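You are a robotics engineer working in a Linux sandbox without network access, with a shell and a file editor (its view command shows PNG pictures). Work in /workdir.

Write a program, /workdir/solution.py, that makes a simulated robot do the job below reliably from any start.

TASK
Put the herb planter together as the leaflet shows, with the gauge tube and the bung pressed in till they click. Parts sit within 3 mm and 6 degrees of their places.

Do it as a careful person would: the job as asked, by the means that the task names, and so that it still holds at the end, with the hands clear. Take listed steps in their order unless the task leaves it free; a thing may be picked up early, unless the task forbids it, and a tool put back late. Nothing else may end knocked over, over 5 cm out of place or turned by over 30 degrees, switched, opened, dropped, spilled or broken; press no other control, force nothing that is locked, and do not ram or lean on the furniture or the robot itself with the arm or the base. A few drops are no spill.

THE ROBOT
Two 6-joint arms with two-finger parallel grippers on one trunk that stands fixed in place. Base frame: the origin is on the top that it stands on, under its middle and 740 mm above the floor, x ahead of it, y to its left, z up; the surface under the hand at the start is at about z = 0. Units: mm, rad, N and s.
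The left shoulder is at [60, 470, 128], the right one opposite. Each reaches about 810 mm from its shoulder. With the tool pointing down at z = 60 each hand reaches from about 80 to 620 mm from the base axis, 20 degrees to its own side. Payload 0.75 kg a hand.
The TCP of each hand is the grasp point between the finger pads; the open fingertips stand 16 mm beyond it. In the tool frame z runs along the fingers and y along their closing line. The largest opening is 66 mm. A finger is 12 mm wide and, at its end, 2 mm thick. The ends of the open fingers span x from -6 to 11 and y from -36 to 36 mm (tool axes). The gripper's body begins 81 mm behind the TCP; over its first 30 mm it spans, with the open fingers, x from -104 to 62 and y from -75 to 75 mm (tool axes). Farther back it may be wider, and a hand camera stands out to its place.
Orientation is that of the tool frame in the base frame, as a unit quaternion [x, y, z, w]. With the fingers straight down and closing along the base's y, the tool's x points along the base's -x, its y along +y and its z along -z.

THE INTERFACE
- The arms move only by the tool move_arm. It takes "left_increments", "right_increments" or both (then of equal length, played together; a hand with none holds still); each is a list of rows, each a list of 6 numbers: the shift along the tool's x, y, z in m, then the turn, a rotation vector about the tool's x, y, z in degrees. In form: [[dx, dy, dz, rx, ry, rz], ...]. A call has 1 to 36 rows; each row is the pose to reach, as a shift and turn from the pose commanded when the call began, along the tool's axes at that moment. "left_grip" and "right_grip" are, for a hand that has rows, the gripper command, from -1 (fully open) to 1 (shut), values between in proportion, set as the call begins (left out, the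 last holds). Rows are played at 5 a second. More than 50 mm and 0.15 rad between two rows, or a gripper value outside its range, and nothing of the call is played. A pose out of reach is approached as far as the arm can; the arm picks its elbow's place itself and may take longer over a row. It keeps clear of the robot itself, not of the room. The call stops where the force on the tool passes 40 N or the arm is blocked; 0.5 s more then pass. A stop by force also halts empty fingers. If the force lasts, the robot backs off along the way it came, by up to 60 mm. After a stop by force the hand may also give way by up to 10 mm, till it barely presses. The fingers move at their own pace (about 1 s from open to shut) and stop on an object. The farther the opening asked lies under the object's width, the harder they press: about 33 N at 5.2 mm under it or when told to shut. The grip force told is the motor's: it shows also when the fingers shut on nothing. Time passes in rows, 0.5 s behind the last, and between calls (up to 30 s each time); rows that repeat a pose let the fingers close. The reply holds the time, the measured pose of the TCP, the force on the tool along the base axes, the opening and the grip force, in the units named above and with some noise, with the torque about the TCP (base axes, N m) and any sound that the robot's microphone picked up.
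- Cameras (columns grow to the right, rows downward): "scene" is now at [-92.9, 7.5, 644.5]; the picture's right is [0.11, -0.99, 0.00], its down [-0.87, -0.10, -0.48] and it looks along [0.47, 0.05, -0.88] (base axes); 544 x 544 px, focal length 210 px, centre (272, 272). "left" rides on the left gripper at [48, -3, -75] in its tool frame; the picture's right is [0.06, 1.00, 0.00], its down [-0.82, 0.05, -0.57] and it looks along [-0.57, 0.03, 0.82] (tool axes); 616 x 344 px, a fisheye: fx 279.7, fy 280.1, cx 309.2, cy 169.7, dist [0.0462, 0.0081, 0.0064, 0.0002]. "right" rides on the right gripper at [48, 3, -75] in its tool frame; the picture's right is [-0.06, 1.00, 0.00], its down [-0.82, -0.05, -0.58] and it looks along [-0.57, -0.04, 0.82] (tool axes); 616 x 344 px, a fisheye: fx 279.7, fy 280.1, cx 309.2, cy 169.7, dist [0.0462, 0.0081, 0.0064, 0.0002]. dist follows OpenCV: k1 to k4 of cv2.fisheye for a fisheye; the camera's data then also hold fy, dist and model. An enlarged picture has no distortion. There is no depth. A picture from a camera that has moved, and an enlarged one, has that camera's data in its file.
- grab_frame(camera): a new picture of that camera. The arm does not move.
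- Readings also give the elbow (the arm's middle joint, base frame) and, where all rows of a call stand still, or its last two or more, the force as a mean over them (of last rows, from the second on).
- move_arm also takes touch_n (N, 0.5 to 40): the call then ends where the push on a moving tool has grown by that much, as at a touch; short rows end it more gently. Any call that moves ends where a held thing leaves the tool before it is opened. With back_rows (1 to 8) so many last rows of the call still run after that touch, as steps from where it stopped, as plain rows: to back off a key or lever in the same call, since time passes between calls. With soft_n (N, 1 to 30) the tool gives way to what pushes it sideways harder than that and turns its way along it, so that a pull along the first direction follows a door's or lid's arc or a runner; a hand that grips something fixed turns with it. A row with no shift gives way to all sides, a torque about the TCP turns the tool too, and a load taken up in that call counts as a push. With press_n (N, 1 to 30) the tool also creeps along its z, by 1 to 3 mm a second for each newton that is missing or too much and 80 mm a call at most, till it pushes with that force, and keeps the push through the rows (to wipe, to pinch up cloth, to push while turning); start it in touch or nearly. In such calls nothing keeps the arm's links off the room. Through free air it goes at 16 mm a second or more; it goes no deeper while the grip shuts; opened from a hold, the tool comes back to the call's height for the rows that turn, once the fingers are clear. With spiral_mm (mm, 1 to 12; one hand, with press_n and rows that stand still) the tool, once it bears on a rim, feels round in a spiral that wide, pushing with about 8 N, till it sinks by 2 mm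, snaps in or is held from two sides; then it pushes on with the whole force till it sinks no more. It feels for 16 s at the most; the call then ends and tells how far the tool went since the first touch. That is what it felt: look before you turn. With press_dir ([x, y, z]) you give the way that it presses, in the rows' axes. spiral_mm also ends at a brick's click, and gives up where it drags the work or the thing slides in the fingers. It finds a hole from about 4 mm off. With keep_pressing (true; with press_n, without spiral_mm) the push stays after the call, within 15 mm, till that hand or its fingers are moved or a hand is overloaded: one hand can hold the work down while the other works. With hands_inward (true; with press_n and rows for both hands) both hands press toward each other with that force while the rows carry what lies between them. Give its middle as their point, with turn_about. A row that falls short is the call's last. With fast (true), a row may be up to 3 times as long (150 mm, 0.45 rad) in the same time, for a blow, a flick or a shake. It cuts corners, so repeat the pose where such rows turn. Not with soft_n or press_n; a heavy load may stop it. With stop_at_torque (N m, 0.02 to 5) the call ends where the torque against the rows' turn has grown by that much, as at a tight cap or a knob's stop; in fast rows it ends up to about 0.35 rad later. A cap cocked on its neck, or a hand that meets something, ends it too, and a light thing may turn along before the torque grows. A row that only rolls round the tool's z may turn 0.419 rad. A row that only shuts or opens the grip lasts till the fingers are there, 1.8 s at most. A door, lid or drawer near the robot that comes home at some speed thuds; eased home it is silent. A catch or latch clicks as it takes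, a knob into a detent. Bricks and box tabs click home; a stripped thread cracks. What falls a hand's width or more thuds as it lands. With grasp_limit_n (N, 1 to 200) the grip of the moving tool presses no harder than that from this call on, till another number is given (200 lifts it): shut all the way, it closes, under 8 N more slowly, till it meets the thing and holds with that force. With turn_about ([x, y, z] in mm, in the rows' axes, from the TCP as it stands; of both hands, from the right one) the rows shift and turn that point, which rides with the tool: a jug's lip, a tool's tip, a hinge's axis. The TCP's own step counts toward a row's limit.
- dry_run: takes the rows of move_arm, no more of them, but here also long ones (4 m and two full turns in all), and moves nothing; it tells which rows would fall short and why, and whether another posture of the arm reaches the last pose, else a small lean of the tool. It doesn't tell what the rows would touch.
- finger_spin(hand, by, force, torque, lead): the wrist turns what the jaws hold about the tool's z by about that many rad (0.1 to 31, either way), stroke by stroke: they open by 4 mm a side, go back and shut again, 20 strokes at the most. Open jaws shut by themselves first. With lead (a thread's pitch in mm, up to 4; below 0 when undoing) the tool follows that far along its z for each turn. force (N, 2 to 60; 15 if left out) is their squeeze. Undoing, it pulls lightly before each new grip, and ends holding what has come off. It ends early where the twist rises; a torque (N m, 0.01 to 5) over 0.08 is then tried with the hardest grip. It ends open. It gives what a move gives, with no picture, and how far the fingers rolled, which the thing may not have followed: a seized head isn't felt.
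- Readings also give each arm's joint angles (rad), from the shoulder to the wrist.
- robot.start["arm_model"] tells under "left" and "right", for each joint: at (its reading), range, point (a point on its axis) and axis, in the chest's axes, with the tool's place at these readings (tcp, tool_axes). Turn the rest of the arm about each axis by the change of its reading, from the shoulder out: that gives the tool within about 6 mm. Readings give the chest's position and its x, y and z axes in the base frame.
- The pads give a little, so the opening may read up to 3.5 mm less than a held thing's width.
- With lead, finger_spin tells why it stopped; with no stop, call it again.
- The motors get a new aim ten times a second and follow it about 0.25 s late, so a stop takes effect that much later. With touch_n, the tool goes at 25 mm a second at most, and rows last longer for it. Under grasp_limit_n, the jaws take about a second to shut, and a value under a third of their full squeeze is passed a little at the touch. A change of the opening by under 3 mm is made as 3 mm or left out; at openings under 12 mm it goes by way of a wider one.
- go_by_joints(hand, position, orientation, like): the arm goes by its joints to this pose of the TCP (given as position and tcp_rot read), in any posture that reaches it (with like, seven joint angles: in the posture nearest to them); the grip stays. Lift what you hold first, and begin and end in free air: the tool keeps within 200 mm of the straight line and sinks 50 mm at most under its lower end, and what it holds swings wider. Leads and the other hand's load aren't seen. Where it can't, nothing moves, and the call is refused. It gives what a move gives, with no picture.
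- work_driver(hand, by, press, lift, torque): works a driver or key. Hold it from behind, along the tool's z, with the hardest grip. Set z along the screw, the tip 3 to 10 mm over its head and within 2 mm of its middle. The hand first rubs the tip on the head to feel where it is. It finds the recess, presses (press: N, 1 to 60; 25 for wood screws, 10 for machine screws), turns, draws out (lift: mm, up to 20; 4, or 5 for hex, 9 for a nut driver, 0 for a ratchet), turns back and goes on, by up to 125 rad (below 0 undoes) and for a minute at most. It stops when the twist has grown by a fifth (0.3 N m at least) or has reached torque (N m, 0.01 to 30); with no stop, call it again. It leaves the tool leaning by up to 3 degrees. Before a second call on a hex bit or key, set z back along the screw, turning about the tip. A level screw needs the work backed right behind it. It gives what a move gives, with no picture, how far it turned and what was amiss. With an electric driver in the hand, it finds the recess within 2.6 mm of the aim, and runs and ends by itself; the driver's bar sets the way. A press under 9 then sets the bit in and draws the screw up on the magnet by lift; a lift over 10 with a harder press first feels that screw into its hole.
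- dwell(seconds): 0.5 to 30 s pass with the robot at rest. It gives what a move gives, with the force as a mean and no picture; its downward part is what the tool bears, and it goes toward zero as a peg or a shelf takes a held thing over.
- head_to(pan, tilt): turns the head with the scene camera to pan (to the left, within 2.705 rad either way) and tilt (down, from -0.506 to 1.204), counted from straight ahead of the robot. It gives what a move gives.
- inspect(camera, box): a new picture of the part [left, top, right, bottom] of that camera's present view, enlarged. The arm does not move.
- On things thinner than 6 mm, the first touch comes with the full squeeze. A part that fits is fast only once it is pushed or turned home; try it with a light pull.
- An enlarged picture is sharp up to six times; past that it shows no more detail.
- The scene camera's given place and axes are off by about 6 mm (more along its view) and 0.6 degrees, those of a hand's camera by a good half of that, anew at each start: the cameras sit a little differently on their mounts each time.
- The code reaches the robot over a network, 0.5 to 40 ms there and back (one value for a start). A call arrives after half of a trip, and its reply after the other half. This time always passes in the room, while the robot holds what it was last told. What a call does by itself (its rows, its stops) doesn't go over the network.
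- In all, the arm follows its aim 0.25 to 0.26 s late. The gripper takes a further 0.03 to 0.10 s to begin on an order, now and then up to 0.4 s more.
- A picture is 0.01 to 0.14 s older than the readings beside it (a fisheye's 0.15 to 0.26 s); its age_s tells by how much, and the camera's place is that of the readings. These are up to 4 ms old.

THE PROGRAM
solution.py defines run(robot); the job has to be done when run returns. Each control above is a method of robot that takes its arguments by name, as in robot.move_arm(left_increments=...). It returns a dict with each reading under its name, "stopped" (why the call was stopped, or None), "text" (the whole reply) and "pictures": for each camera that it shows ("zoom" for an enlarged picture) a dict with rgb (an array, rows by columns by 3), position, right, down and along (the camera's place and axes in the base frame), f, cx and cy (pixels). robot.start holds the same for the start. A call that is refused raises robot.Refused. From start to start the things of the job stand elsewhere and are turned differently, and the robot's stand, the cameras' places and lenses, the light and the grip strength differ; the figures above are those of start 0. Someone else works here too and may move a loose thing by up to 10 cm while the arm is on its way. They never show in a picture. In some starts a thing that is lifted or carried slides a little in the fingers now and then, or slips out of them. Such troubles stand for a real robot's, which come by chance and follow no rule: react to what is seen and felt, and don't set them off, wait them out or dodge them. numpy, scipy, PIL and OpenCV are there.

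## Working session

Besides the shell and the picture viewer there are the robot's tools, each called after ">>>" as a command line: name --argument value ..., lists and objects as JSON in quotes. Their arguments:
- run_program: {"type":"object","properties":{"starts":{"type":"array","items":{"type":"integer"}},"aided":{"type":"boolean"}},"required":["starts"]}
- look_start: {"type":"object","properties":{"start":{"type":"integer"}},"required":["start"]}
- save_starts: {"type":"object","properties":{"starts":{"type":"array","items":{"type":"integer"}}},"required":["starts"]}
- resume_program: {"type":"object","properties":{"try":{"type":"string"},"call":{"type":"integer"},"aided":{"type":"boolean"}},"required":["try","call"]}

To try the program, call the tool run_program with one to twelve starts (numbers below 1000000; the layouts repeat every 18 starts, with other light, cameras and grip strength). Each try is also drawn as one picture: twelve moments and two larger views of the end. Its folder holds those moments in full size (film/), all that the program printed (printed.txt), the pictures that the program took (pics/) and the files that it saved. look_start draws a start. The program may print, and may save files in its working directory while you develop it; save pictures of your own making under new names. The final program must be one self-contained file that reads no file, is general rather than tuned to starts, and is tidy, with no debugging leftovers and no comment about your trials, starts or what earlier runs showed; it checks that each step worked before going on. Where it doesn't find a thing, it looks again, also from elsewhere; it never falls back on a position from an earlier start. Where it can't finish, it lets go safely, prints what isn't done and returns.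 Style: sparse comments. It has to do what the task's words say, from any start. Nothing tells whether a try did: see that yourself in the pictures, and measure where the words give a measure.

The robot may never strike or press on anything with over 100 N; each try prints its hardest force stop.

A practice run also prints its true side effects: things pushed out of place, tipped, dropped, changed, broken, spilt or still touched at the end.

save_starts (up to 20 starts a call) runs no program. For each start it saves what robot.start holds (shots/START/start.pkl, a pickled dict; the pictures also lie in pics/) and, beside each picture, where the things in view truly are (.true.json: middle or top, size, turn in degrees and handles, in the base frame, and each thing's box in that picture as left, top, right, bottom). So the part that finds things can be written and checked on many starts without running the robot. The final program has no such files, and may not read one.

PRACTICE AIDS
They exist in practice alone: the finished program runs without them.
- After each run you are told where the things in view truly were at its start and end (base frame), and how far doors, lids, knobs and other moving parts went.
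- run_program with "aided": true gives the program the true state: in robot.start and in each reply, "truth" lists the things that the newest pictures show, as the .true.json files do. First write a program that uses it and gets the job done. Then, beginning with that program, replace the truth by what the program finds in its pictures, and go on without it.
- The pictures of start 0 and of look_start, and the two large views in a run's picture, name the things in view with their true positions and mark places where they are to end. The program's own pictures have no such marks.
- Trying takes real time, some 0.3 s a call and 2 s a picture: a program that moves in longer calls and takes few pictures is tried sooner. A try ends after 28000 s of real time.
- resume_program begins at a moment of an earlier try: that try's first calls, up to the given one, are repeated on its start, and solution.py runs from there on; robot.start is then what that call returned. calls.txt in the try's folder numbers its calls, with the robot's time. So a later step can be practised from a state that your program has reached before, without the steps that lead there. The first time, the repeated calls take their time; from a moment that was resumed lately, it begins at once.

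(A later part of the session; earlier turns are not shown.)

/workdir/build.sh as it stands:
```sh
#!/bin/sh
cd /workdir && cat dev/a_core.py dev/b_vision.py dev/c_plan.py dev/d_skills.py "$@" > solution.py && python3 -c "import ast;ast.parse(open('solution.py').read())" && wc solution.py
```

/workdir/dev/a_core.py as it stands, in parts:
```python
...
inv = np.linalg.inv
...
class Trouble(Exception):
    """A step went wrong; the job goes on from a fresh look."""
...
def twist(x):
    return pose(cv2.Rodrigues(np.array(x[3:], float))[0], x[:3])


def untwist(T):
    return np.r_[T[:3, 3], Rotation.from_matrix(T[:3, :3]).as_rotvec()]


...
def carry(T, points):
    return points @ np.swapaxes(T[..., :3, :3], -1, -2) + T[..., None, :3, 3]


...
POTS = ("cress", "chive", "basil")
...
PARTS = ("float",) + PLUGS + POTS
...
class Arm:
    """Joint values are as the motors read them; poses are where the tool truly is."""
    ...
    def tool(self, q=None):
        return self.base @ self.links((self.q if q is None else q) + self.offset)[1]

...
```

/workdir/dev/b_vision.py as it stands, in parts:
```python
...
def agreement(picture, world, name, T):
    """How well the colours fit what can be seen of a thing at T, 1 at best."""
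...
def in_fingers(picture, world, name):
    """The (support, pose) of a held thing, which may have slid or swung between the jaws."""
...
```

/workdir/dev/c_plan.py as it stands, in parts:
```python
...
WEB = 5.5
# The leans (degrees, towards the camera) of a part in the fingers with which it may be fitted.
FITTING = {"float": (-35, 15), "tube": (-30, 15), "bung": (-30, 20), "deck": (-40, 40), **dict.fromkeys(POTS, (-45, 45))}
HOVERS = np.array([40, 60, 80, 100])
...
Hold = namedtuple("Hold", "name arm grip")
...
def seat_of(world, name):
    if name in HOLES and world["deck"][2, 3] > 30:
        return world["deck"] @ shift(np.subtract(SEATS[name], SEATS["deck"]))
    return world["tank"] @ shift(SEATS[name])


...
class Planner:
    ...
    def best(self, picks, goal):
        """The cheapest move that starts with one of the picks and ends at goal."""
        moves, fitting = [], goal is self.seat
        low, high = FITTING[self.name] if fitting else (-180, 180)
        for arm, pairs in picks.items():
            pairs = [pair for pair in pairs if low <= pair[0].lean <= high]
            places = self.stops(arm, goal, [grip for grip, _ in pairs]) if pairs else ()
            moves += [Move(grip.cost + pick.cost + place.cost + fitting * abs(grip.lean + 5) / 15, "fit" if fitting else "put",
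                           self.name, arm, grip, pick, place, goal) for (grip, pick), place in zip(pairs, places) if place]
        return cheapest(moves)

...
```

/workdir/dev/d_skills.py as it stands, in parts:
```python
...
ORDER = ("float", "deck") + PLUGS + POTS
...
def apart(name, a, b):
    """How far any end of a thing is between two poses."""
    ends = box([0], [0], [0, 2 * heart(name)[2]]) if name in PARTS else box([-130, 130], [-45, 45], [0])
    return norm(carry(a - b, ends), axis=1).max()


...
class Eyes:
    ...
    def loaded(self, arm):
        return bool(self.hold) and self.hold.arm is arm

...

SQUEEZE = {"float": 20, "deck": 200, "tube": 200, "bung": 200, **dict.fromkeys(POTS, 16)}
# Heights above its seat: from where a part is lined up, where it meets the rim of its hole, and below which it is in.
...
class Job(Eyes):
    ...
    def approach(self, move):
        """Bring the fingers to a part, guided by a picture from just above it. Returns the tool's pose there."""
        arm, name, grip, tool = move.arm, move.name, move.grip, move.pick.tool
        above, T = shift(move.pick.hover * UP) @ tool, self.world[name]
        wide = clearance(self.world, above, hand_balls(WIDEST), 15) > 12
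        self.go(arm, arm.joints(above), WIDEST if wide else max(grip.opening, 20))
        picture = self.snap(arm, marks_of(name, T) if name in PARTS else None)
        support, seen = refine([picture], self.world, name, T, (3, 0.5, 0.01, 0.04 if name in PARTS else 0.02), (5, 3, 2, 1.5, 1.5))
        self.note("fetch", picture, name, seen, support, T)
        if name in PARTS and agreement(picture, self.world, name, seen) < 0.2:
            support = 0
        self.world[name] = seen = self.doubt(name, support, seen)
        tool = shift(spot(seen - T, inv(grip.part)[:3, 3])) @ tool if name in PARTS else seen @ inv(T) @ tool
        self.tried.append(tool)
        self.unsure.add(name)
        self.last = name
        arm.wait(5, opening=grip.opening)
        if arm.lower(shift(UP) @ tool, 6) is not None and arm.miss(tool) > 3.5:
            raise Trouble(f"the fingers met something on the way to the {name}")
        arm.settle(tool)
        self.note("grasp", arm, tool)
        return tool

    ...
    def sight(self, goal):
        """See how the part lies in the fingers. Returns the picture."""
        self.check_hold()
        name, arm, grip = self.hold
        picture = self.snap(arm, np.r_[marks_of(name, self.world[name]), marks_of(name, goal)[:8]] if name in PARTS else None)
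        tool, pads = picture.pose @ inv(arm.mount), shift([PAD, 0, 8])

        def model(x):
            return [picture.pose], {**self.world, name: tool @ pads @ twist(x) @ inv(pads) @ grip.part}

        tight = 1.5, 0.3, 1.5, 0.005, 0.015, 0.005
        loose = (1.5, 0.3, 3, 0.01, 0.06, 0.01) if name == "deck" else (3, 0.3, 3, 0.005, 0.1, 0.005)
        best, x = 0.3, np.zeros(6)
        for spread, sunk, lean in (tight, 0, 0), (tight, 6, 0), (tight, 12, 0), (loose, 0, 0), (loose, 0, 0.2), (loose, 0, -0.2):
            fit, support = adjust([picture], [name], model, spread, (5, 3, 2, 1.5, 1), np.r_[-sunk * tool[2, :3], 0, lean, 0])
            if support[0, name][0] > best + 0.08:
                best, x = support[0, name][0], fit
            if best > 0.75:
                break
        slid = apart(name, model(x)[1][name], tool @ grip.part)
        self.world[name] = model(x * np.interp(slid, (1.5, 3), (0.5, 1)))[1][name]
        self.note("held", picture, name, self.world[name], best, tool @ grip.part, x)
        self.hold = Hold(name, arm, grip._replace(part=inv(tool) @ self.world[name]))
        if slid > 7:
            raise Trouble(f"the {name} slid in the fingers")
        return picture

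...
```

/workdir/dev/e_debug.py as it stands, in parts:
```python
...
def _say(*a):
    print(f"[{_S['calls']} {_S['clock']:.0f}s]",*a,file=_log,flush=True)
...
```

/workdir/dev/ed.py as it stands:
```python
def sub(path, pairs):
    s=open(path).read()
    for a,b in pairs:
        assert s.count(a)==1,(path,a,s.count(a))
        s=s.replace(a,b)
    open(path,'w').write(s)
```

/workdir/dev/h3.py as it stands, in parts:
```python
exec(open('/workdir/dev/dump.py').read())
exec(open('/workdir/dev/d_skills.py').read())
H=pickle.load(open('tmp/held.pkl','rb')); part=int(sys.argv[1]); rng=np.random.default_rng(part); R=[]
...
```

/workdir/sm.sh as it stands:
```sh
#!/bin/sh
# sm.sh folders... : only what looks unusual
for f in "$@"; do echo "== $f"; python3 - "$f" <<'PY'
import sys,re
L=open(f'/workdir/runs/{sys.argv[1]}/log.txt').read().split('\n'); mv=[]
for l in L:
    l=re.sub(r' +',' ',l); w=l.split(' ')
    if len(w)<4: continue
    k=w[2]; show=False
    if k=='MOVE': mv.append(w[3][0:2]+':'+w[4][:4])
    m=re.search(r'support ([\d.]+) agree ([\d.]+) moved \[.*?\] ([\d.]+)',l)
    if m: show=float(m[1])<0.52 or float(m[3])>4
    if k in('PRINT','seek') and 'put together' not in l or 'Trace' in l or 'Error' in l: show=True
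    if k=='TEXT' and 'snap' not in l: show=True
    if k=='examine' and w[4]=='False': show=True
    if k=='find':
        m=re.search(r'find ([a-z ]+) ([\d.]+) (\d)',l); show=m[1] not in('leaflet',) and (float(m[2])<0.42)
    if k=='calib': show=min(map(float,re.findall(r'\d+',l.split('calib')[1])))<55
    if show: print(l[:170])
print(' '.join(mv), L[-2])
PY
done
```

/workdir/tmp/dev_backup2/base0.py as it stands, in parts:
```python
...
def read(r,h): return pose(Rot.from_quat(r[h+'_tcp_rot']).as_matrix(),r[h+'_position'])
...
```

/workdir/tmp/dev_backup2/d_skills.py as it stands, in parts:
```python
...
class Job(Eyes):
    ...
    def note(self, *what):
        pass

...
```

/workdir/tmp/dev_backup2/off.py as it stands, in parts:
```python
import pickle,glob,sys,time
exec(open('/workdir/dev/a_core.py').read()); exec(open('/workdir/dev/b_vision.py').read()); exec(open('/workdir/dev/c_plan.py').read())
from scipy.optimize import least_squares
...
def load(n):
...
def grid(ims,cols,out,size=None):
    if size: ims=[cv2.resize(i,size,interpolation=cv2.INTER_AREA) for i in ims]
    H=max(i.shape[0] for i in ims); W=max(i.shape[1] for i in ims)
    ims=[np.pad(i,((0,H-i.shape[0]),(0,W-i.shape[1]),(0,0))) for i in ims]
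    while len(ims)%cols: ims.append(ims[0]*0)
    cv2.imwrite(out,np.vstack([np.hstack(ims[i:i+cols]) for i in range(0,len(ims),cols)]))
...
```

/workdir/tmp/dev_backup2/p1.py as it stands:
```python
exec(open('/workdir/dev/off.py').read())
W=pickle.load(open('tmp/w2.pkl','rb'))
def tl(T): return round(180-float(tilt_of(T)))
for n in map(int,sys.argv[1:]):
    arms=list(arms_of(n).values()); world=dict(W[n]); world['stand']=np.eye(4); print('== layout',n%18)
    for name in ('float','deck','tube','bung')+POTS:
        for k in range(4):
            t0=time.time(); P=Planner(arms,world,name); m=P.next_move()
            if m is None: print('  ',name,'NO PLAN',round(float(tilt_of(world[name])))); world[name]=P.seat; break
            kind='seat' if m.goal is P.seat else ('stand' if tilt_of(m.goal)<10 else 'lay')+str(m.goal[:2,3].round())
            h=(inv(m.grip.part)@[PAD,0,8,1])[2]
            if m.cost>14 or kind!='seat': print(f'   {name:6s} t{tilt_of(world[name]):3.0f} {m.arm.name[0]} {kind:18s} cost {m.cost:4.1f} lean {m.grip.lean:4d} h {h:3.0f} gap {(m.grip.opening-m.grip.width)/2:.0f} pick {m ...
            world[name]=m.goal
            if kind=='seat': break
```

```bash
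cd /workdir && python3 - <<'EOF'
import sys; sys.path.insert(0,'dev')
from ed import sub
P='dev/d_skills.py'; s=open(P).read()
a=s.index('        tool, pads = picture.pose @ inv(arm.mount)'); b=s.index('        if slid > 7:')
s=s[:a]+'''        tool = picture.pose @ inv(arm.mount)
        support, seen = in_fingers(picture, {**self.world, name: tool @ grip.part}, name)
        slid = apart(name, seen, tool @ grip.part) * (support > 0.4)
        part = grip.part @ twist(untwist(inv(tool @ grip.part) @ seen) * np.interp(slid, (0, 0.1, 1.5, 3), (0, 0.5, 0.5, 1)))
        self.world[name] = tool @ part
        self.note("held", picture, name, self.world[name], support, tool @ grip.part)
        self.hold = Hold(name, arm, grip._replace(part=part, lean=np.degrees(np.arctan2(part[0, 2], -part[2, 2]))))
'''+s[b:]
open(P,'w').write(s)
sub(P,[('''        if name in PARTS and agreement(picture, self.world, name, seen) < 0.2:''','''        if name in PARTS and support < 0.65 and agreement(picture, self.world, name, seen) < 0.2:'''),
("**dict.fromkeys(POTS, 16)}","**dict.fromkeys(POTS, 200)}")])
sub('dev/c_plan.py',[('''# The leans (degrees, towards the camera) of a part in the fingers with which it may be fitted.
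FITTING = {"float": (-35, 15), "tube": (-30, 15), "bung": (-30, 20), "deck": (-40, 40), **dict.fromkeys(POTS, (-45, 45))}''',
'''# The least, best and greatest lean (degrees, towards the camera) in the fingers with which a part may be fitted.
FITTING = {"float": (-35, -5, 15), "tube": (-30, -5, 15), "bung": (-30, -10, 6), "deck": (-40, 0, 40),
           **dict.fromkeys(POTS, (-45, -15, 3))}'''),
("        low, high = FITTING[self.name] if fitting else (-180, 180)\n","        low, ideal, high = FITTING[self.name] if fitting else (-180, 0, 180)\n"),
("abs(grip.lean + 5) / 15","abs(grip.lean - ideal) / 10"),
("        low, high = FITTING[self.name]\n","        low, _, high = FITTING[self.name]\n")])
EOF
./lg.sh 018_start49 436 600 150 | grep -v -E "grasp err|find|WORLD"; python3 dev/p1.py $(seq 18 26) > tmp/p1a.txt & python3 dev/p1.py $(seq 27 35) > tmp/p1b.txt; wait; cat tmp/p1a.txt tmp/p1b.txt | grep -E "layout|cress|chive|basil|NO" | cut -c1-130
```

```text
[441 573s] examine bung True [ 90.7 -255.5 0.2] moved 0.8 bung err [-1.4 1.5 -0.3] tilt 0/0 z [0.0, 23.0] d037_exam_bung.jpg
[441 573s] MOVE fit bung right to [ 181. -120.4 57. ] tilt 0 cost 3.8 lean -5 open 38.8 hover 40 80 tooltilt 5
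[444 578s] fetch bung support 0.06 agree 0.00 moved [ 0.1 -0.1 0. ] 0.1 d039_fetch_bung.jpg
[444 578s] PRINT the bung is not where it was
[451 588s] examine bung True [ 88.8 -164.7 0.5] moved 0.4 bung err [-2.2 1.3 -0. ] tilt 0/0 z [0.0, 23.0] d040_exam_bung.jpg
[451 588s] MOVE fit bung right to [ 181. -120.4 57. ] tilt 0 cost 3.8 lean -5 open 38.8 hover 40 80 tooltilt 5
[454 596s] fetch bung support 0.83 agree 0.63 moved [0.2 0.7 0.3] 0.8 d042_fetch_bung.jpg
[466 612s] shut err [-0.1 0.1 0.1] [ 0. -0.1 0.2] F [-0.6 2.2 0. ] open 22.4 clicks 1
[480 632s] held bung support 0.87 agree 0.90 moved [-0.5 -0.2 0.6] 0.8 [ 0.8 0.1 -1.2 -0. 0.5 0. ] d043_held_bung.jpg
[480 632s] base deck support 0.63 agree 0.42 moved [-0.3 0.3 0. ] 0.4 d044_base_deck.jpg
[487 640s] entry err [ 0. -0. 0.2] [ 0. -0.1 0.2] F [ 0.7 -0.5 -0.2] open 23.3 clicks 1
[492 645s] lowered err [0.5 0.7 7. ] [-0.3 -0.2 0.3] F [0.4 5. 0.5] open 23.3 clicks 1
[493 646s] push err [0.3 0.2 6.9] [-0.1 -0. 0.1] F [ 0. -1.1 11.8] open 23.3 clicks 1
[494 647s] push err [0. 0. 6.1] [0.1 0. 0.1] F [ 0.7 -1.1 14.4] open 23.3 clicks 1
[495 648s] push err [0. 0.1 5.7] [-0.1 0.2 0.1] F [ 1.1 1.7 20.1] open 23.3 clicks 1
[496 649s] push err [0. 0. 5.4] [ 0.2 0.2 -0. ] F [ 1.1 1.5 24.1] open 23.3 clicks 1
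[497 650s] push err [0. 0. 5.2] [0.2 0.1 0.1] F [ 1.4 3. 24.3] open 23.3 clicks 1
[498 651s] push err [ 0.1 -0.1 5. ] [0. 0.2 0.3] F [ 0.4 1.8 25.9] open 23.3 clicks 1
[499 652s] push err [0.1 0. 4.7] [0. 0.2 0.3] F [ 1.9 2. 28.4] open 23.3 clicks 1
[512 670s] examine bung True [ 180.8 -120.8 61.2] moved 1.4 bung err [-2.2 1.2 0.7] tilt 0/0 z [61.0, 84.0] d045_exam_bung.jpg
[512 670s] MOVE press bung right to [ 181. -120.4 57. ] tilt 0 cost 0.5 lean 0 open 0 hover 40 40 tooltilt 0
[515 682s] fetch bung support 0.83 agree 0.68 moved [0.4 0.4 0.3] 0.6 d047_fetch_bung.jpg
[534 704s] lowered err [ 1.6 -0.1 4.4] [-0.1 0.3 -0. ] F [ 0. 2.7 -0.1] open 0.0 clicks 1
[535 705s] push err [ 1.7 -0.1 4.3] [-0.1 0.3 -0. ] F [ 2.4 3.7 14.7] open 0.0 clicks 1
[536 706s] push err [ 1.7 -0. 4.3] [ 0. 0.2 -0. ] F [ 1.7 -0.1 15.1] open 0.0 clicks 1
[537 707s] push err [ 1.6 -0.1 4.3] [ 0. 0.2 -0. ] F [ 1.4 1.3 22.8] open 0.0 clicks 1
[538 708s] push err [ 1.6 -0.1 4.2] [ 0. 0.2 -0. ] F [ 1.7 0.7 24.8] open 0.0 clicks 1
[539 709s] push err [ 1.7 -0.3 4.1] [-0.1 0.2 0.1] F [ 1.9 1.8 27.9] open 0.0 clicks 1
[540 710s] push err [ 2.6 -1.9 1.9] [-0.5 0.1 0.5] F [ 2.8 2.3 27.1] open 0.0 clicks 1
[541 711s] TEXT heard: snap
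[541 711s] push err [ 1.7 -0.2 0.8] [-0.2 0. 0.4] F [ 2.1 2.5 29.6] open 0.0 clicks 2
[542 712s] FITTED bung bung err [-2. 1.6 -0.5] tilt 0/0 z [57.0, 80.0]
[550 724s] MOVE fit cress left to [196.2 -51.5 26.1] tilt 0 cost 4.4 lean 0 open 66.0 hover 40 80 tooltilt 0
[553 733s] fetch cress support 0.74 agree 0.56 moved [-0. -0.5 0.1] 1.0 d049_fetch_cress.jpg
[564 748s] shut err [-0.2 0. -0.2] [ 0.2 -0.3 -0.3] F [ 1.3 -2.4 1.3] open 52.8 clicks 0
[576 767s] held cress support 0.76 agree 0.53 moved [-0.3 0.1 -0.2] 0.6 [ 0.1 0.2 0.3 -0. -1.4 0. ] d050_held_cress.jpg
[576 767s] base deck support 0.72 agree 0.70 moved [-1. -0.8 0. ] 1.3 d051_base_deck.jpg
[586 778s] entry err [-0.2 0.3 -1. ] [ 0. -0.1 0.1] F [-0.7 -0.7 -1.3] open 52.8 clicks 0
[599 792s] lowered err [ 0.9 -0.5 -1.1] [-0. 0.4 -0. ] F [ 0.5 -5.5 0.5] open 52.8 clicks 0
== layout 0
== layout 1
== layout 2
== layout 3
== layout 4
   chive  t 93 r put[255.   0.]t0       cost  4.6 lean  -55 h  45 gap 6 pick  1.2/38/40 place  1.7/55/40 8.5s
== layout 5
== layout 6
   cress  t 78 l put[240. 270.]t0       cost  5.0 lean   45 h  45 gap 6 pick  2.0/35/40 place  1.3/45/40 4.2s
== layout 7
== layout 8
   chive  t 90 l fit                    cost 19.8 lean  -40 h  50 gap 6 pick  8.5/50/40 place  6.8/40/80 0.0s
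== layout 9
== layout 10
   chive  t 77 l put[294. 125.]t77      cost 30.6 lean  105 h  47 gap 6 pick 13.9/40/100 place  0.9/29/40 3.7s
== layout 11
   chive  t 92 l fit                    cost 19.6 lean  -40 h  50 gap 6 pick  8.3/52/40 place  6.8/40/80 0.1s
== layout 12
== layout 13
== layout 14
== layout 15
== layout 16
== layout 17
```

```bash
cd /workdir && cat > dev/f_drop.py <<'EOF'


_DROPS=3; _ONLY=None
_fetch=Job.fetch; _D={'rows':None}
def _fetch2(self,move):
    _D['job']=self; _D['rows']=None
    if 'rng' not in _D:
        _D['rng']=np.random.default_rng(int(abs(sum(self.robot.start['left_joint angles'])+sum(self.robot.start['left_contact_force']))*1e4)); _D['todo']=list(_ONLY or _D['rng'].permutation(ORDER)[:_DROPS])
    _fetch(self,move)
    if move.name in _D['todo']:
        _D['todo'].remove(move.name); _D['rows']=int(_D['rng'].uniform(2,_D.get('max',50)))
Job.fetch=_fetch2
_play=Arm.play
def _play2(self,path,opening=None,**o):
    job=_D.get('job')
    if _D['rows'] is None or not job.loaded(self): return _play(self,path,opening,**o)
    if len(path)<=_D['rows']:
        _D['rows']-=len(path); return _play(self,path,opening,**o)
    k,_D['rows']=_D['rows'],None; w=job.hold.grip.width
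    if k: _play(self,path[:k])
    _play(self,path[k:k+2],min(66,w+14)); T=self.tool()@job.hold.grip.part
    _say('PRINT DROP',job.hold.name,T[:3,3],'seat',seat_of(job.world,job.hold.name)[:3,3])
    _play(self,[self.aim]*3); _play(self,[self.aim]*6,0)
    _play(self,[self.q]); self.adrift=True
    raise Trouble('the held thing left the tool')
Arm.play=_play2
EOF
./build.sh dev/e_debug.py dev/f_drop.py
```

```text
 1832 11440 94198 solution.py
```

>>> run_program --starts '[54,55,56,57,58,59]' --aided true

```text
start 54: the program ran to its end; ended at 971 s after 732 calls; force stops 0; side effects: none; picture: runs/020_start54/film.png
truly, at the start (base frame, mm): planter tank middle [171.0, 30.0, 30.0], turned -89.0 degrees; planter deck middle [310.0, 20.0, 7.0], turned -90.0 degrees; basil seedling middle [243.0, 232.0, 62.0], turned -93.0 degrees; chive seedling middle [326.0, 227.0, 62.0], turned -93.0 degrees; cress seedling middle [143.0, 276.0, 62.0], turned 106.0 degrees; level float middle [261.0, -104.0, 16.0], turned -9.0 degrees; gauge tube middle [289.0, -259.0, 13.0], turned -74.0 degrees; filler bung middle [165.0, -208.0, 21.0], turned -85.0 degrees; planter leaflet middle [482.0, 11.0, 133.0], turned -89.0 degrees; gauge board middle [235.0, -203.0, 9.0], turned -85.0 degrees; seedling board middle [243.0, 232.0, 9.0], turned -93.0 degrees
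truly, at the end (base frame, mm): planter tank middle [133.0, -18.0, 30.0], turned -89.0 degrees; planter deck middle [133.0, -19.0, 60.0], turned -89.0 degrees; basil seedling middle [131.0, 72.0, 70.0], turned 134.0 degrees; chive seedling middle [132.0, 9.0, 70.0], turned 126.0 degrees; cress seedling middle [134.0, -58.0, 70.0], turned 126.0 degrees; level float middle [154.0, -122.0, 49.0], turned -118.0 degrees; gauge tube middle [155.0, -124.0, 91.0], turned 125.0 degrees; filler bung middle [113.0, -124.0, 69.0], turned 165.0 degrees; seedling board middle [243.0, 232.0, 9.0], turned -93.0 degrees; gauge board middle [235.0, -203.0, 9.0], turned -85.0 degrees
the held thing left the tool
the held thing left the tool
the deck slipped out of the fingers
the held thing left the tool
the planter is put together

start 55: the program ran to its end; ended at 839 s after 566 calls; force stops 0; side effects: none; picture: runs/020_start55/film.png
truly, at the start (base frame, mm): planter tank middle [159.0, 28.0, 30.0], turned -71.0 degrees; planter deck middle [319.0, 21.0, 7.0], turned -89.0 degrees; basil seedling middle [227.0, 255.0, 62.0], turned -15.0 degrees; chive seedling middle [324.0, 210.0, 62.0], turned 85.0 degrees; cress seedling middle [31.0, 255.0, 27.0], turned -103.0 degrees; level float middle [221.0, -126.0, 45.0], turned -36.0 degrees; gauge tube middle [281.0, -277.0, 13.0], turned -118.0 degrees; filler bung middle [297.0, -131.0, 13.0], turned -3.0 degrees; planter leaflet middle [505.0, 60.0, 133.0], turned -89.0 degrees; gauge board middle [235.0, -195.0, 9.0], turned -90.0 degrees; seedling board middle [235.0, 240.0, 9.0], turned -90.0 degrees
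truly, at the end (base frame, mm): planter tank middle [158.0, 28.0, 30.0], turned -71.0 degrees; planter deck middle [157.0, 29.0, 60.0], turned -71.0 degrees; basil seedling middle [227.0, 255.0, 62.0], turned -15.0 degrees; chive seedling middle [324.0, 210.0, 62.0], turned 85.0 degrees; cress seedling middle [169.0, -7.0, 70.0], turned 97.0 degrees; level float middle [210.0, -64.0, 49.0], turned -162.0 degrees; gauge tube middle [209.0, -64.0, 91.0], turned -57.0 degrees; filler bung middle [169.0, -78.0, 69.0], turned -54.0 degrees; seedling board middle [235.0, 240.0, 9.0], turned -90.0 degrees; gauge board middle [235.0, -195.0, 9.0], turned -90.0 degrees
the held thing left the tool
the held thing left the tool
the held thing left the tool
the cress is nowhere to be seen
the cress is nowhere to be seen
not done: cress, chive, basil

start 56: the program ran to its end; ended at 1175 s after 879 calls; force stops 0; side effects: none; picture: runs/020_start56/film.png
truly, at the start (base frame, mm): planter tank middle [193.0, -22.0, 30.0], turned -72.0 degrees; planter deck middle [360.0, -30.0, 7.0], turned -90.0 degrees; basil seedling middle [241.0, 300.0, 27.0], turned -22.0 degrees; chive seedling middle [343.0, 155.0, 62.0], turned -163.0 degrees; cress seedling middle [209.0, 187.0, 62.0], turned -92.0 degrees; level float middle [460.0, -253.0, 12.0], turned 92.0 degrees; gauge tube middle [285.0, -245.0, 43.0], turned -90.0 degrees; filler bung middle [319.0, -180.0, 12.0], turned 175.0 degrees; gauge board middle [285.0, -245.0, 9.0], turned -90.0 degrees; seedling board middle [292.0, 185.0, 9.0], turned -92.0 degrees; planter leaflet middle [558.0, 32.0, 133.0], turned -93.0 degrees
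truly, at the end (base frame, mm): planter tank middle [146.0, 8.0, 30.0], turned -72.0 degrees; planter deck middle [146.0, 8.0, 60.0], turned -72.0 degrees; basil seedling middle [118.0, 95.0, 70.0], turned 168.0 degrees; chive seedling middle [137.0, 34.0, 70.0], turned 136.0 degrees; cress seedling middle [157.0, -29.0, 70.0], turned 107.0 degrees; level float middle [198.0, -85.0, 49.0], turned 40.0 degrees; gauge tube middle [197.0, -86.0, 91.0], turned 51.0 degrees; filler bung middle [157.0, -99.0, 69.0], turned -43.0 degrees; gauge board middle [284.0, -246.0, 9.0], turned -90.0 degrees; seedling board middle [292.0, 185.0, 9.0], turned -92.0 degrees
the held thing left the tool
the held thing left the tool
the left arm: stopped in row 1 (left hand): the held thing left the tool; the commanded pose is now the measured one
the held thing left the tool
the cress is nowhere to be seen
the planter is put together

start 57: the program ran to its end; ended at 928 s after 743 calls; force stops 0; side effects: none; picture: runs/020_start57/film.png
truly, at the start (base frame, mm): planter tank middle [128.0, 5.0, 30.0], turned 83.0 degrees; planter deck middle [260.0, 20.0, 7.0], turned -90.0 degrees; basil seedling middle [190.0, 204.0, 62.0], turned 25.0 degrees; chive seedling middle [278.0, 261.0, 62.0], turned -104.0 degrees; cress seedling middle [102.0, 240.0, 62.0], turned -90.0 degrees; level float middle [194.0, -302.0, 12.0], turned -179.0 degrees; gauge tube middle [198.0, -191.0, 43.0], turned -91.0 degrees; filler bung middle [128.0, -190.0, 21.0], turned -91.0 degrees; planter leaflet middle [443.0, 65.0, 133.0], turned -86.0 degrees; gauge board middle [198.0, -191.0, 9.0], turned -91.0 degrees; seedling board middle [185.0, 240.0, 9.0], turned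 -90.0 degrees
truly, at the end (base frame, mm): planter tank middle [128.0, 4.0, 30.0], turned 84.0 degrees; planter deck middle [128.0, 4.0, 60.0], turned 84.0 degrees; basil seedling middle [118.0, -87.0, 70.0], turned -79.0 degrees; chive seedling middle [125.0, -24.0, 70.0], turned 179.0 degrees; cress seedling middle [132.0, 41.0, 70.0], turned -167.0 degrees; gauge tube middle [120.0, 110.0, 91.0], turned 58.0 degrees; filler bung middle [161.0, 105.0, 69.0], turned -93.0 degrees; seedling board middle [185.0, 240.0, 9.0], turned -90.0 degrees; gauge board middle [199.0, -191.0, 9.0], turned -91.0 degrees
the held thing left the tool
the held thing left the tool
the held thing left the tool
the planter is put together

start 58: the program ran to its end; ended at 926 s after 664 calls; force stops 0; side effects: planter basil is still touched; picture: runs/020_start58/film.png
truly, at the start (base frame, mm): planter tank middle [113.0, 70.0, 30.0], turned -89.0 degrees; planter deck middle [260.0, 70.0, 7.0], turned -90.0 degrees; basil seedling middle [177.0, 325.0, 62.0], turned 14.0 degrees; chive seedling middle [262.0, 157.0, 32.0], turned -179.0 degrees; cress seedling middle [286.0, 331.0, 62.0], turned -118.0 degrees; level float middle [305.0, -137.0, 45.0], turned -16.0 degrees; gauge tube middle [214.0, -87.0, 13.0], turned -111.0 degrees; filler bung middle [224.0, -195.0, 12.0], turned 105.0 degrees; seedling board middle [185.0, 290.0, 9.0], turned -90.0 degrees; planter leaflet middle [460.0, 94.0, 133.0], turned -85.0 degrees; gauge board middle [185.0, -145.0, 9.0], turned -90.0 degrees
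truly, at the end (base frame, mm): planter tank middle [113.0, 69.0, 30.0], turned -89.0 degrees; planter deck middle [113.0, 68.0, 60.0], turned -89.0 degrees; basil seedling middle [-116.0, 383.0, 27.0], turned 87.0 degrees; chive seedling middle [113.0, 96.0, 70.0], turned -148.0 degrees; cress seedling middle [114.0, 30.0, 70.0], turned -139.0 degrees; level float middle [135.0, -36.0, 49.0], turned 8.0 degrees; gauge tube middle [135.0, -37.0, 91.0], turned 111.0 degrees; filler bung middle [93.0, -37.0, 69.0], turned 39.0 degrees; seedling board middle [185.0, 290.0, 9.0], turned -90.0 degrees; gauge board middle [185.0, -145.0, 9.0], turned -90.0 degrees
the held thing left the tool
the held thing left the tool
the left arm: fell short
the left arm: fell short
the left arm: fell short
the left arm: fell short
the left arm: fell short
the left arm: fell short
the left arm: fell short
the left arm: fell short
the left arm: fell short
the left arm: fell short
the left arm: fell short
not done: basil

start 59: the program ran to its end; ended at 973 s after 758 calls; force stops 0; side effects: none; picture: runs/020_start59/film.png
truly, at the start (base frame, mm): planter tank middle [203.0, -17.0, 30.0], turned -82.0 degrees; planter deck middle [346.0, -39.0, 7.0], turned -84.0 degrees; basil seedling middle [317.0, 180.0, 62.0], turned -46.0 degrees; chive seedling middle [395.0, 211.0, 62.0], turned 90.0 degrees; cress seedling middle [236.0, 224.0, 62.0], turned 93.0 degrees; level float middle [380.0, -244.0, 63.0], turned -69.0 degrees; gauge tube middle [224.0, -191.0, 13.0], turned -84.0 degrees; filler bung middle [172.0, -243.0, 12.0], turned 91.0 degrees; planter leaflet middle [569.0, -40.0, 133.0], turned -92.0 degrees; seedling board middle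 [285.0, 190.0, 9.0], turned -90.0 degrees; gauge board middle [295.0, -238.0, 9.0], turned -86.0 degrees
truly, at the end (base frame, mm): planter tank middle [203.0, -13.0, 30.0], turned -83.0 degrees; planter deck middle [203.0, -14.0, 60.0], turned -83.0 degrees; basil seedling middle [192.0, 77.0, 70.0], turned -128.0 degrees; chive seedling middle [200.0, 12.0, 70.0], turned -45.0 degrees; cress seedling middle [209.0, -52.0, 70.0], turned -168.0 degrees; level float middle [236.0, -115.0, 49.0], turned 122.0 degrees; gauge tube middle [237.0, -116.0, 91.0], turned 81.0 degrees; filler bung middle [195.0, -121.0, 69.0], turned 76.0 degrees; gauge board middle [297.0, -238.0, 9.0], turned -86.0 degrees; seedling board middle [285.0, 190.0, 9.0], turned -90.0 degrees
the held thing left the tool
the held thing left the tool
the held thing left the tool
the planter is put together
```

```bash
cd /workdir; for s in 54 55 56 57 58 59; do ./sm.sh 020_start$s | grep -v -E "left the tool|seek" | awk '!s[substr($0,index($0,"]")+1,28)]++' | cut -c1-150; done
```

```text
== 020_start54
[98 197s] PRINT DROP float [ 196.2 -132. 105.4] seat [187.1 -75.3 4. ]
[260 404s] base tank support 0.43 agree 0.31 moved [0.1 0.3 0. ] 0.6 d026_base_tank.jpg
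[275 420s] PRINT DROP deck [127.4 -24.2 61.7] seat [126.8 -24.6 53.1]
[287 439s] find tank 0.12 0 [358.9 -54.1 -0. ] moved 429.0 tilt 0
[288 449s] PRINT the deck slipped out of the fingers
[524 738s] PRINT DROP cress [132.1 -39.5 101.3] seat [127.8 -56.2 26.1]
pu:floa pu:floa fi:floa fi:deck fi:deck sh:tube pu:tube fi:tube fi:bung fi:cres fi:cres fi:chiv fi:basi [732 970s] END cpu 131
== 020_start55
[174 292s] PRINT DROP deck [154.6 25.8 115.7] seat [154.6 25.8 53.1]
[319 475s] TEXT heard: thud
[319 475s] PRINT DROP bung [ 229.1 -130.2 166.8] seat [166.5 -80.2 57. ]
[429 617s] PRINT DROP cress [167. -10.1 82.4] seat [167.5 -11.1 26.1]
[442 631s] find cress 0.26 0 [148.4 -11.6 65.8] moved 22.3 tilt 1
[448 641s] find cress 0.18 1 [148. -11.5 65.7] moved 22.5 tilt 1
[448 641s] examine cress False cress err [-1.4 -2.3 50.5] tilt 1/0 z [26.0, 114.0] d038_exam_cress.jpg
[485 709s] PRINT the cress is nowhere to be seen
[489 712s] find cress 0.26 0 [148.2 -11.5 65.8] 
[489 712s] examine cress False d051_exam_cress.jpg
[527 768s] find cress 0.26 0 [148.1 -11.6 65.8] 
[527 768s] examine cress False d064_exam_cress.jpg
[566 839s] PRINT not done: cress, chive, basil
fi:floa fi:deck pu:tube fi:tube pu:bung fi:bung fi:cres [566 839s] END cpu 115
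== 020_start56
[54 126s] find tank 0.37 1 [196.6 -21.2 0. ] moved 0.1 tilt 0
[218 352s] TEXT heard: thud
[218 352s] PRINT DROP deck [273.5 -15. 150.3] seat [150.8 10.9 53.1]
[318 486s] PRINT DROP tube [221.9 -99.5 118.2] seat [202.8 -82.1 58. ]
[620 854s] PRINT DROP cress [161.7 -25.7 56.7] seat [162.9 -24.6 26.1]
[633 868s] find cress 0.00 0 [161.8 -23.7 54.3] moved 1.2 tilt 0
[639 876s] find cress 0.01 1 [162.1 -24.1 54.3] moved 0.9 tilt 0
[639 876s] examine cress False cress err [-298.3 -471. 71.3] tilt 0/77 z [-15.0, 70.0] d054_exam_cress.jpg
[678 936s] PRINT the cress is nowhere to be seen
pu:floa fi:floa fi:deck fi:deck fi:tube pu:tube pu:tube fi:tube pu:bung fi:bung fi:cres fi:cres fi:chiv fi:basi [879 1175s] END cpu 150
== 020_start57
[223 338s] PRINT DROP deck [257.9 23.6 105.1] seat [128.7 2.5 53.1]
[392 548s] PRINT DROP bung [163.4 103.1 140.2] seat [163.2 103.8 57. ]
[591 759s] find cress 0.38 0 [133.3 39.2 26.3] moved 0.9 tilt 0
[611 785s] TEXT heard: thud
[611 785s] PRINT DROP basil [213.1 -17.4 185.3] seat [117.7 -89.2 26.1]
[743 928s] find cress 0.39 0 [133.4 39.7 26.3] moved 0.4 tilt 0
pu:floa fi:floa fi:deck fi:deck fi:tube fi:bung fi:bung fi:cres fi:chiv fi:basi pu:basi fi:basi [743 928s] END cpu 116
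== 020_start58
[263 382s] PRINT DROP tube [205.5 -80.5 85.4] seat [136.3 -37.1 58. ]
[467 622s] held cress support 0.76 agree 0.83 moved [ 0.1 -0.3 -6.8] 6.9 d040_held_cress.jpg
[573 742s] PRINT DROP basil [151.9 233.7 96.5] seat [114.6 159.7 26.1]
[586 755s] find basil 0.00 0 
[589 760s] find basil 0.00 1 [152.2 232.9 97. ] moved 0.3 tilt 2
[589 760s] examine basil False basil err [ 268.5 -151.5 114. ] tilt 2/77 z [-12.0, 66.0] d050_exam_basil.jpg
[599 778s] TEXT left hand out of reach, approached as far as the arm can: row 12 (row 12: the arm would meet the robot's body; short by 10.0 mm and 0.
[599 778s] PRINT the left arm: fell short
[664 926s] PRINT not done: basil
fi:floa pu:chiv fi:deck pu:tube pu:tube fi:tube fi:bung fi:cres fi:chiv fi:basi fi:basi fi:basi fi:basi fi:basi fi:basi fi:basi fi:basi fi:basi fi:bas
== 020_start59
[178 282s] PRINT DROP deck [201.7 -14.6 83.4] seat [201.1 -16.3 53.1]
[268 404s] PRINT DROP tube [ 95.6 -249.9 51.6] seat [ 232.3 -116.6 58. ]
[466 657s] TEXT heard: thud
[466 657s] PRINT DROP bung [ 160.4 -158.3 110. ] seat [ 190.6 -121.5 57. ]
fi:floa fi:deck sh:tube pu:tube pu:tube pu:tube fi:tube fi:bung sh:bung fi:bung fi:cres fi:chiv fi:basi [758 973s] END cpu 136
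```

```bash
cd /workdir && cat > dev/mat.py <<'EOF'
exec(open('/workdir/dev/off.py').read())
ims=[]
for n in (18,20,22,24,26,30):
    d,tr=load(n); B=pickle.load(open('/workdir/tmp/ba18.pkl' if n<27 else '/workdir/tmp/ba27.pkl','rb'))[n]; p=d[0]['pics'][0]
    xs=np.arange(900,-600,-4.); ys=np.arange(900,-900,-4.); P=np.array([[[x,y,0] for y in ys] for x in xs])
    L=carry(inv(B['scene']),P.reshape(-1,3)).reshape(len(xs),len(ys),3); px=(p['f']*L[...,:2]/L[...,2:].clip(1)+272).astype(np.float32)
    im=cv2.remap(p['rgb'][...,::-1].copy(),px,None,cv2.INTER_LINEAR)
    f=lambda x,y:(int((900-y)/4),int((900-x)/4))
    cv2.rectangle(im,f(560,480),f(-20,-480),(0,0,255),1); cv2.rectangle(im,f(700,600),f(-200,-600),(255,0,0),1); ims.append(im)
grid(ims,3,'tmp/m.png')
EOF
python3 dev/mat.py
```

```text
(no output)
```

View /workdir/tmp/m.png

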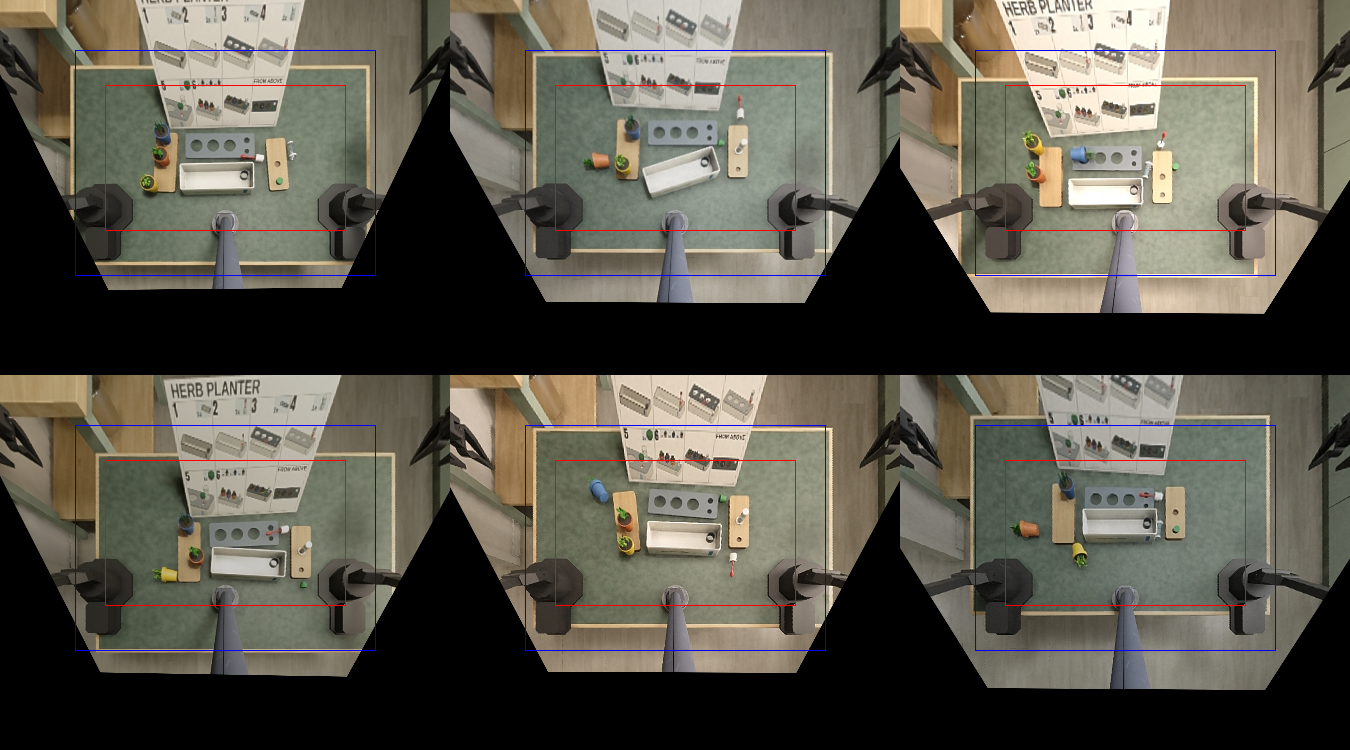

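```bash
cd /workdir; ls; ls dev; cat build.sh; wc -l dev/a_core.py dev/b_vision.py dev/c_plan.py dev/d_skills.py dev/e_debug.py dev/f_drop.py
```

```text
build.sh
dev
lg.sh
mont.py
pics
runs
shots
sm.sh
solution.py
start0
tmp
a_core.py
b_vision.py
base0.py
c_plan.py
cam0.py
d_skills.py
dump.py
e_debug.py
ed.py
f_drop.py
fit0.py
h1.py
h2.py
h3.py
h4.py
h5.py
h6.py
h7.py
kin0.py
lf.py
mat.py
mkset.py
off.py
p1.py
p2.py
q1.py
q2.py
s1.py
s10.py
s11.py
s12.py
s13.py
s14.py
s2.py
s3.py
s4.py
s5.py
s6.py
s7.py
s8.py
s9.py
t1.py
t2.py
t3.py
t4.py
t5.py
top.py
v1.py
v2.py
v3.py
v4.py
v5.py
v6.py
#!/bin/sh
cd /workdir && cat dev/a_core.py dev/b_vision.py dev/c_plan.py dev/d_skills.py "$@" > solution.py && python3 -c "import ast;ast.parse(open('solution.py').read())" && wc solution.py
  438 dev/a_core.py
  426 dev/b_vision.py
  214 dev/c_plan.py
  633 dev/d_skills.py
   95 dev/e_debug.py
   26 dev/f_drop.py
 1832 total
```

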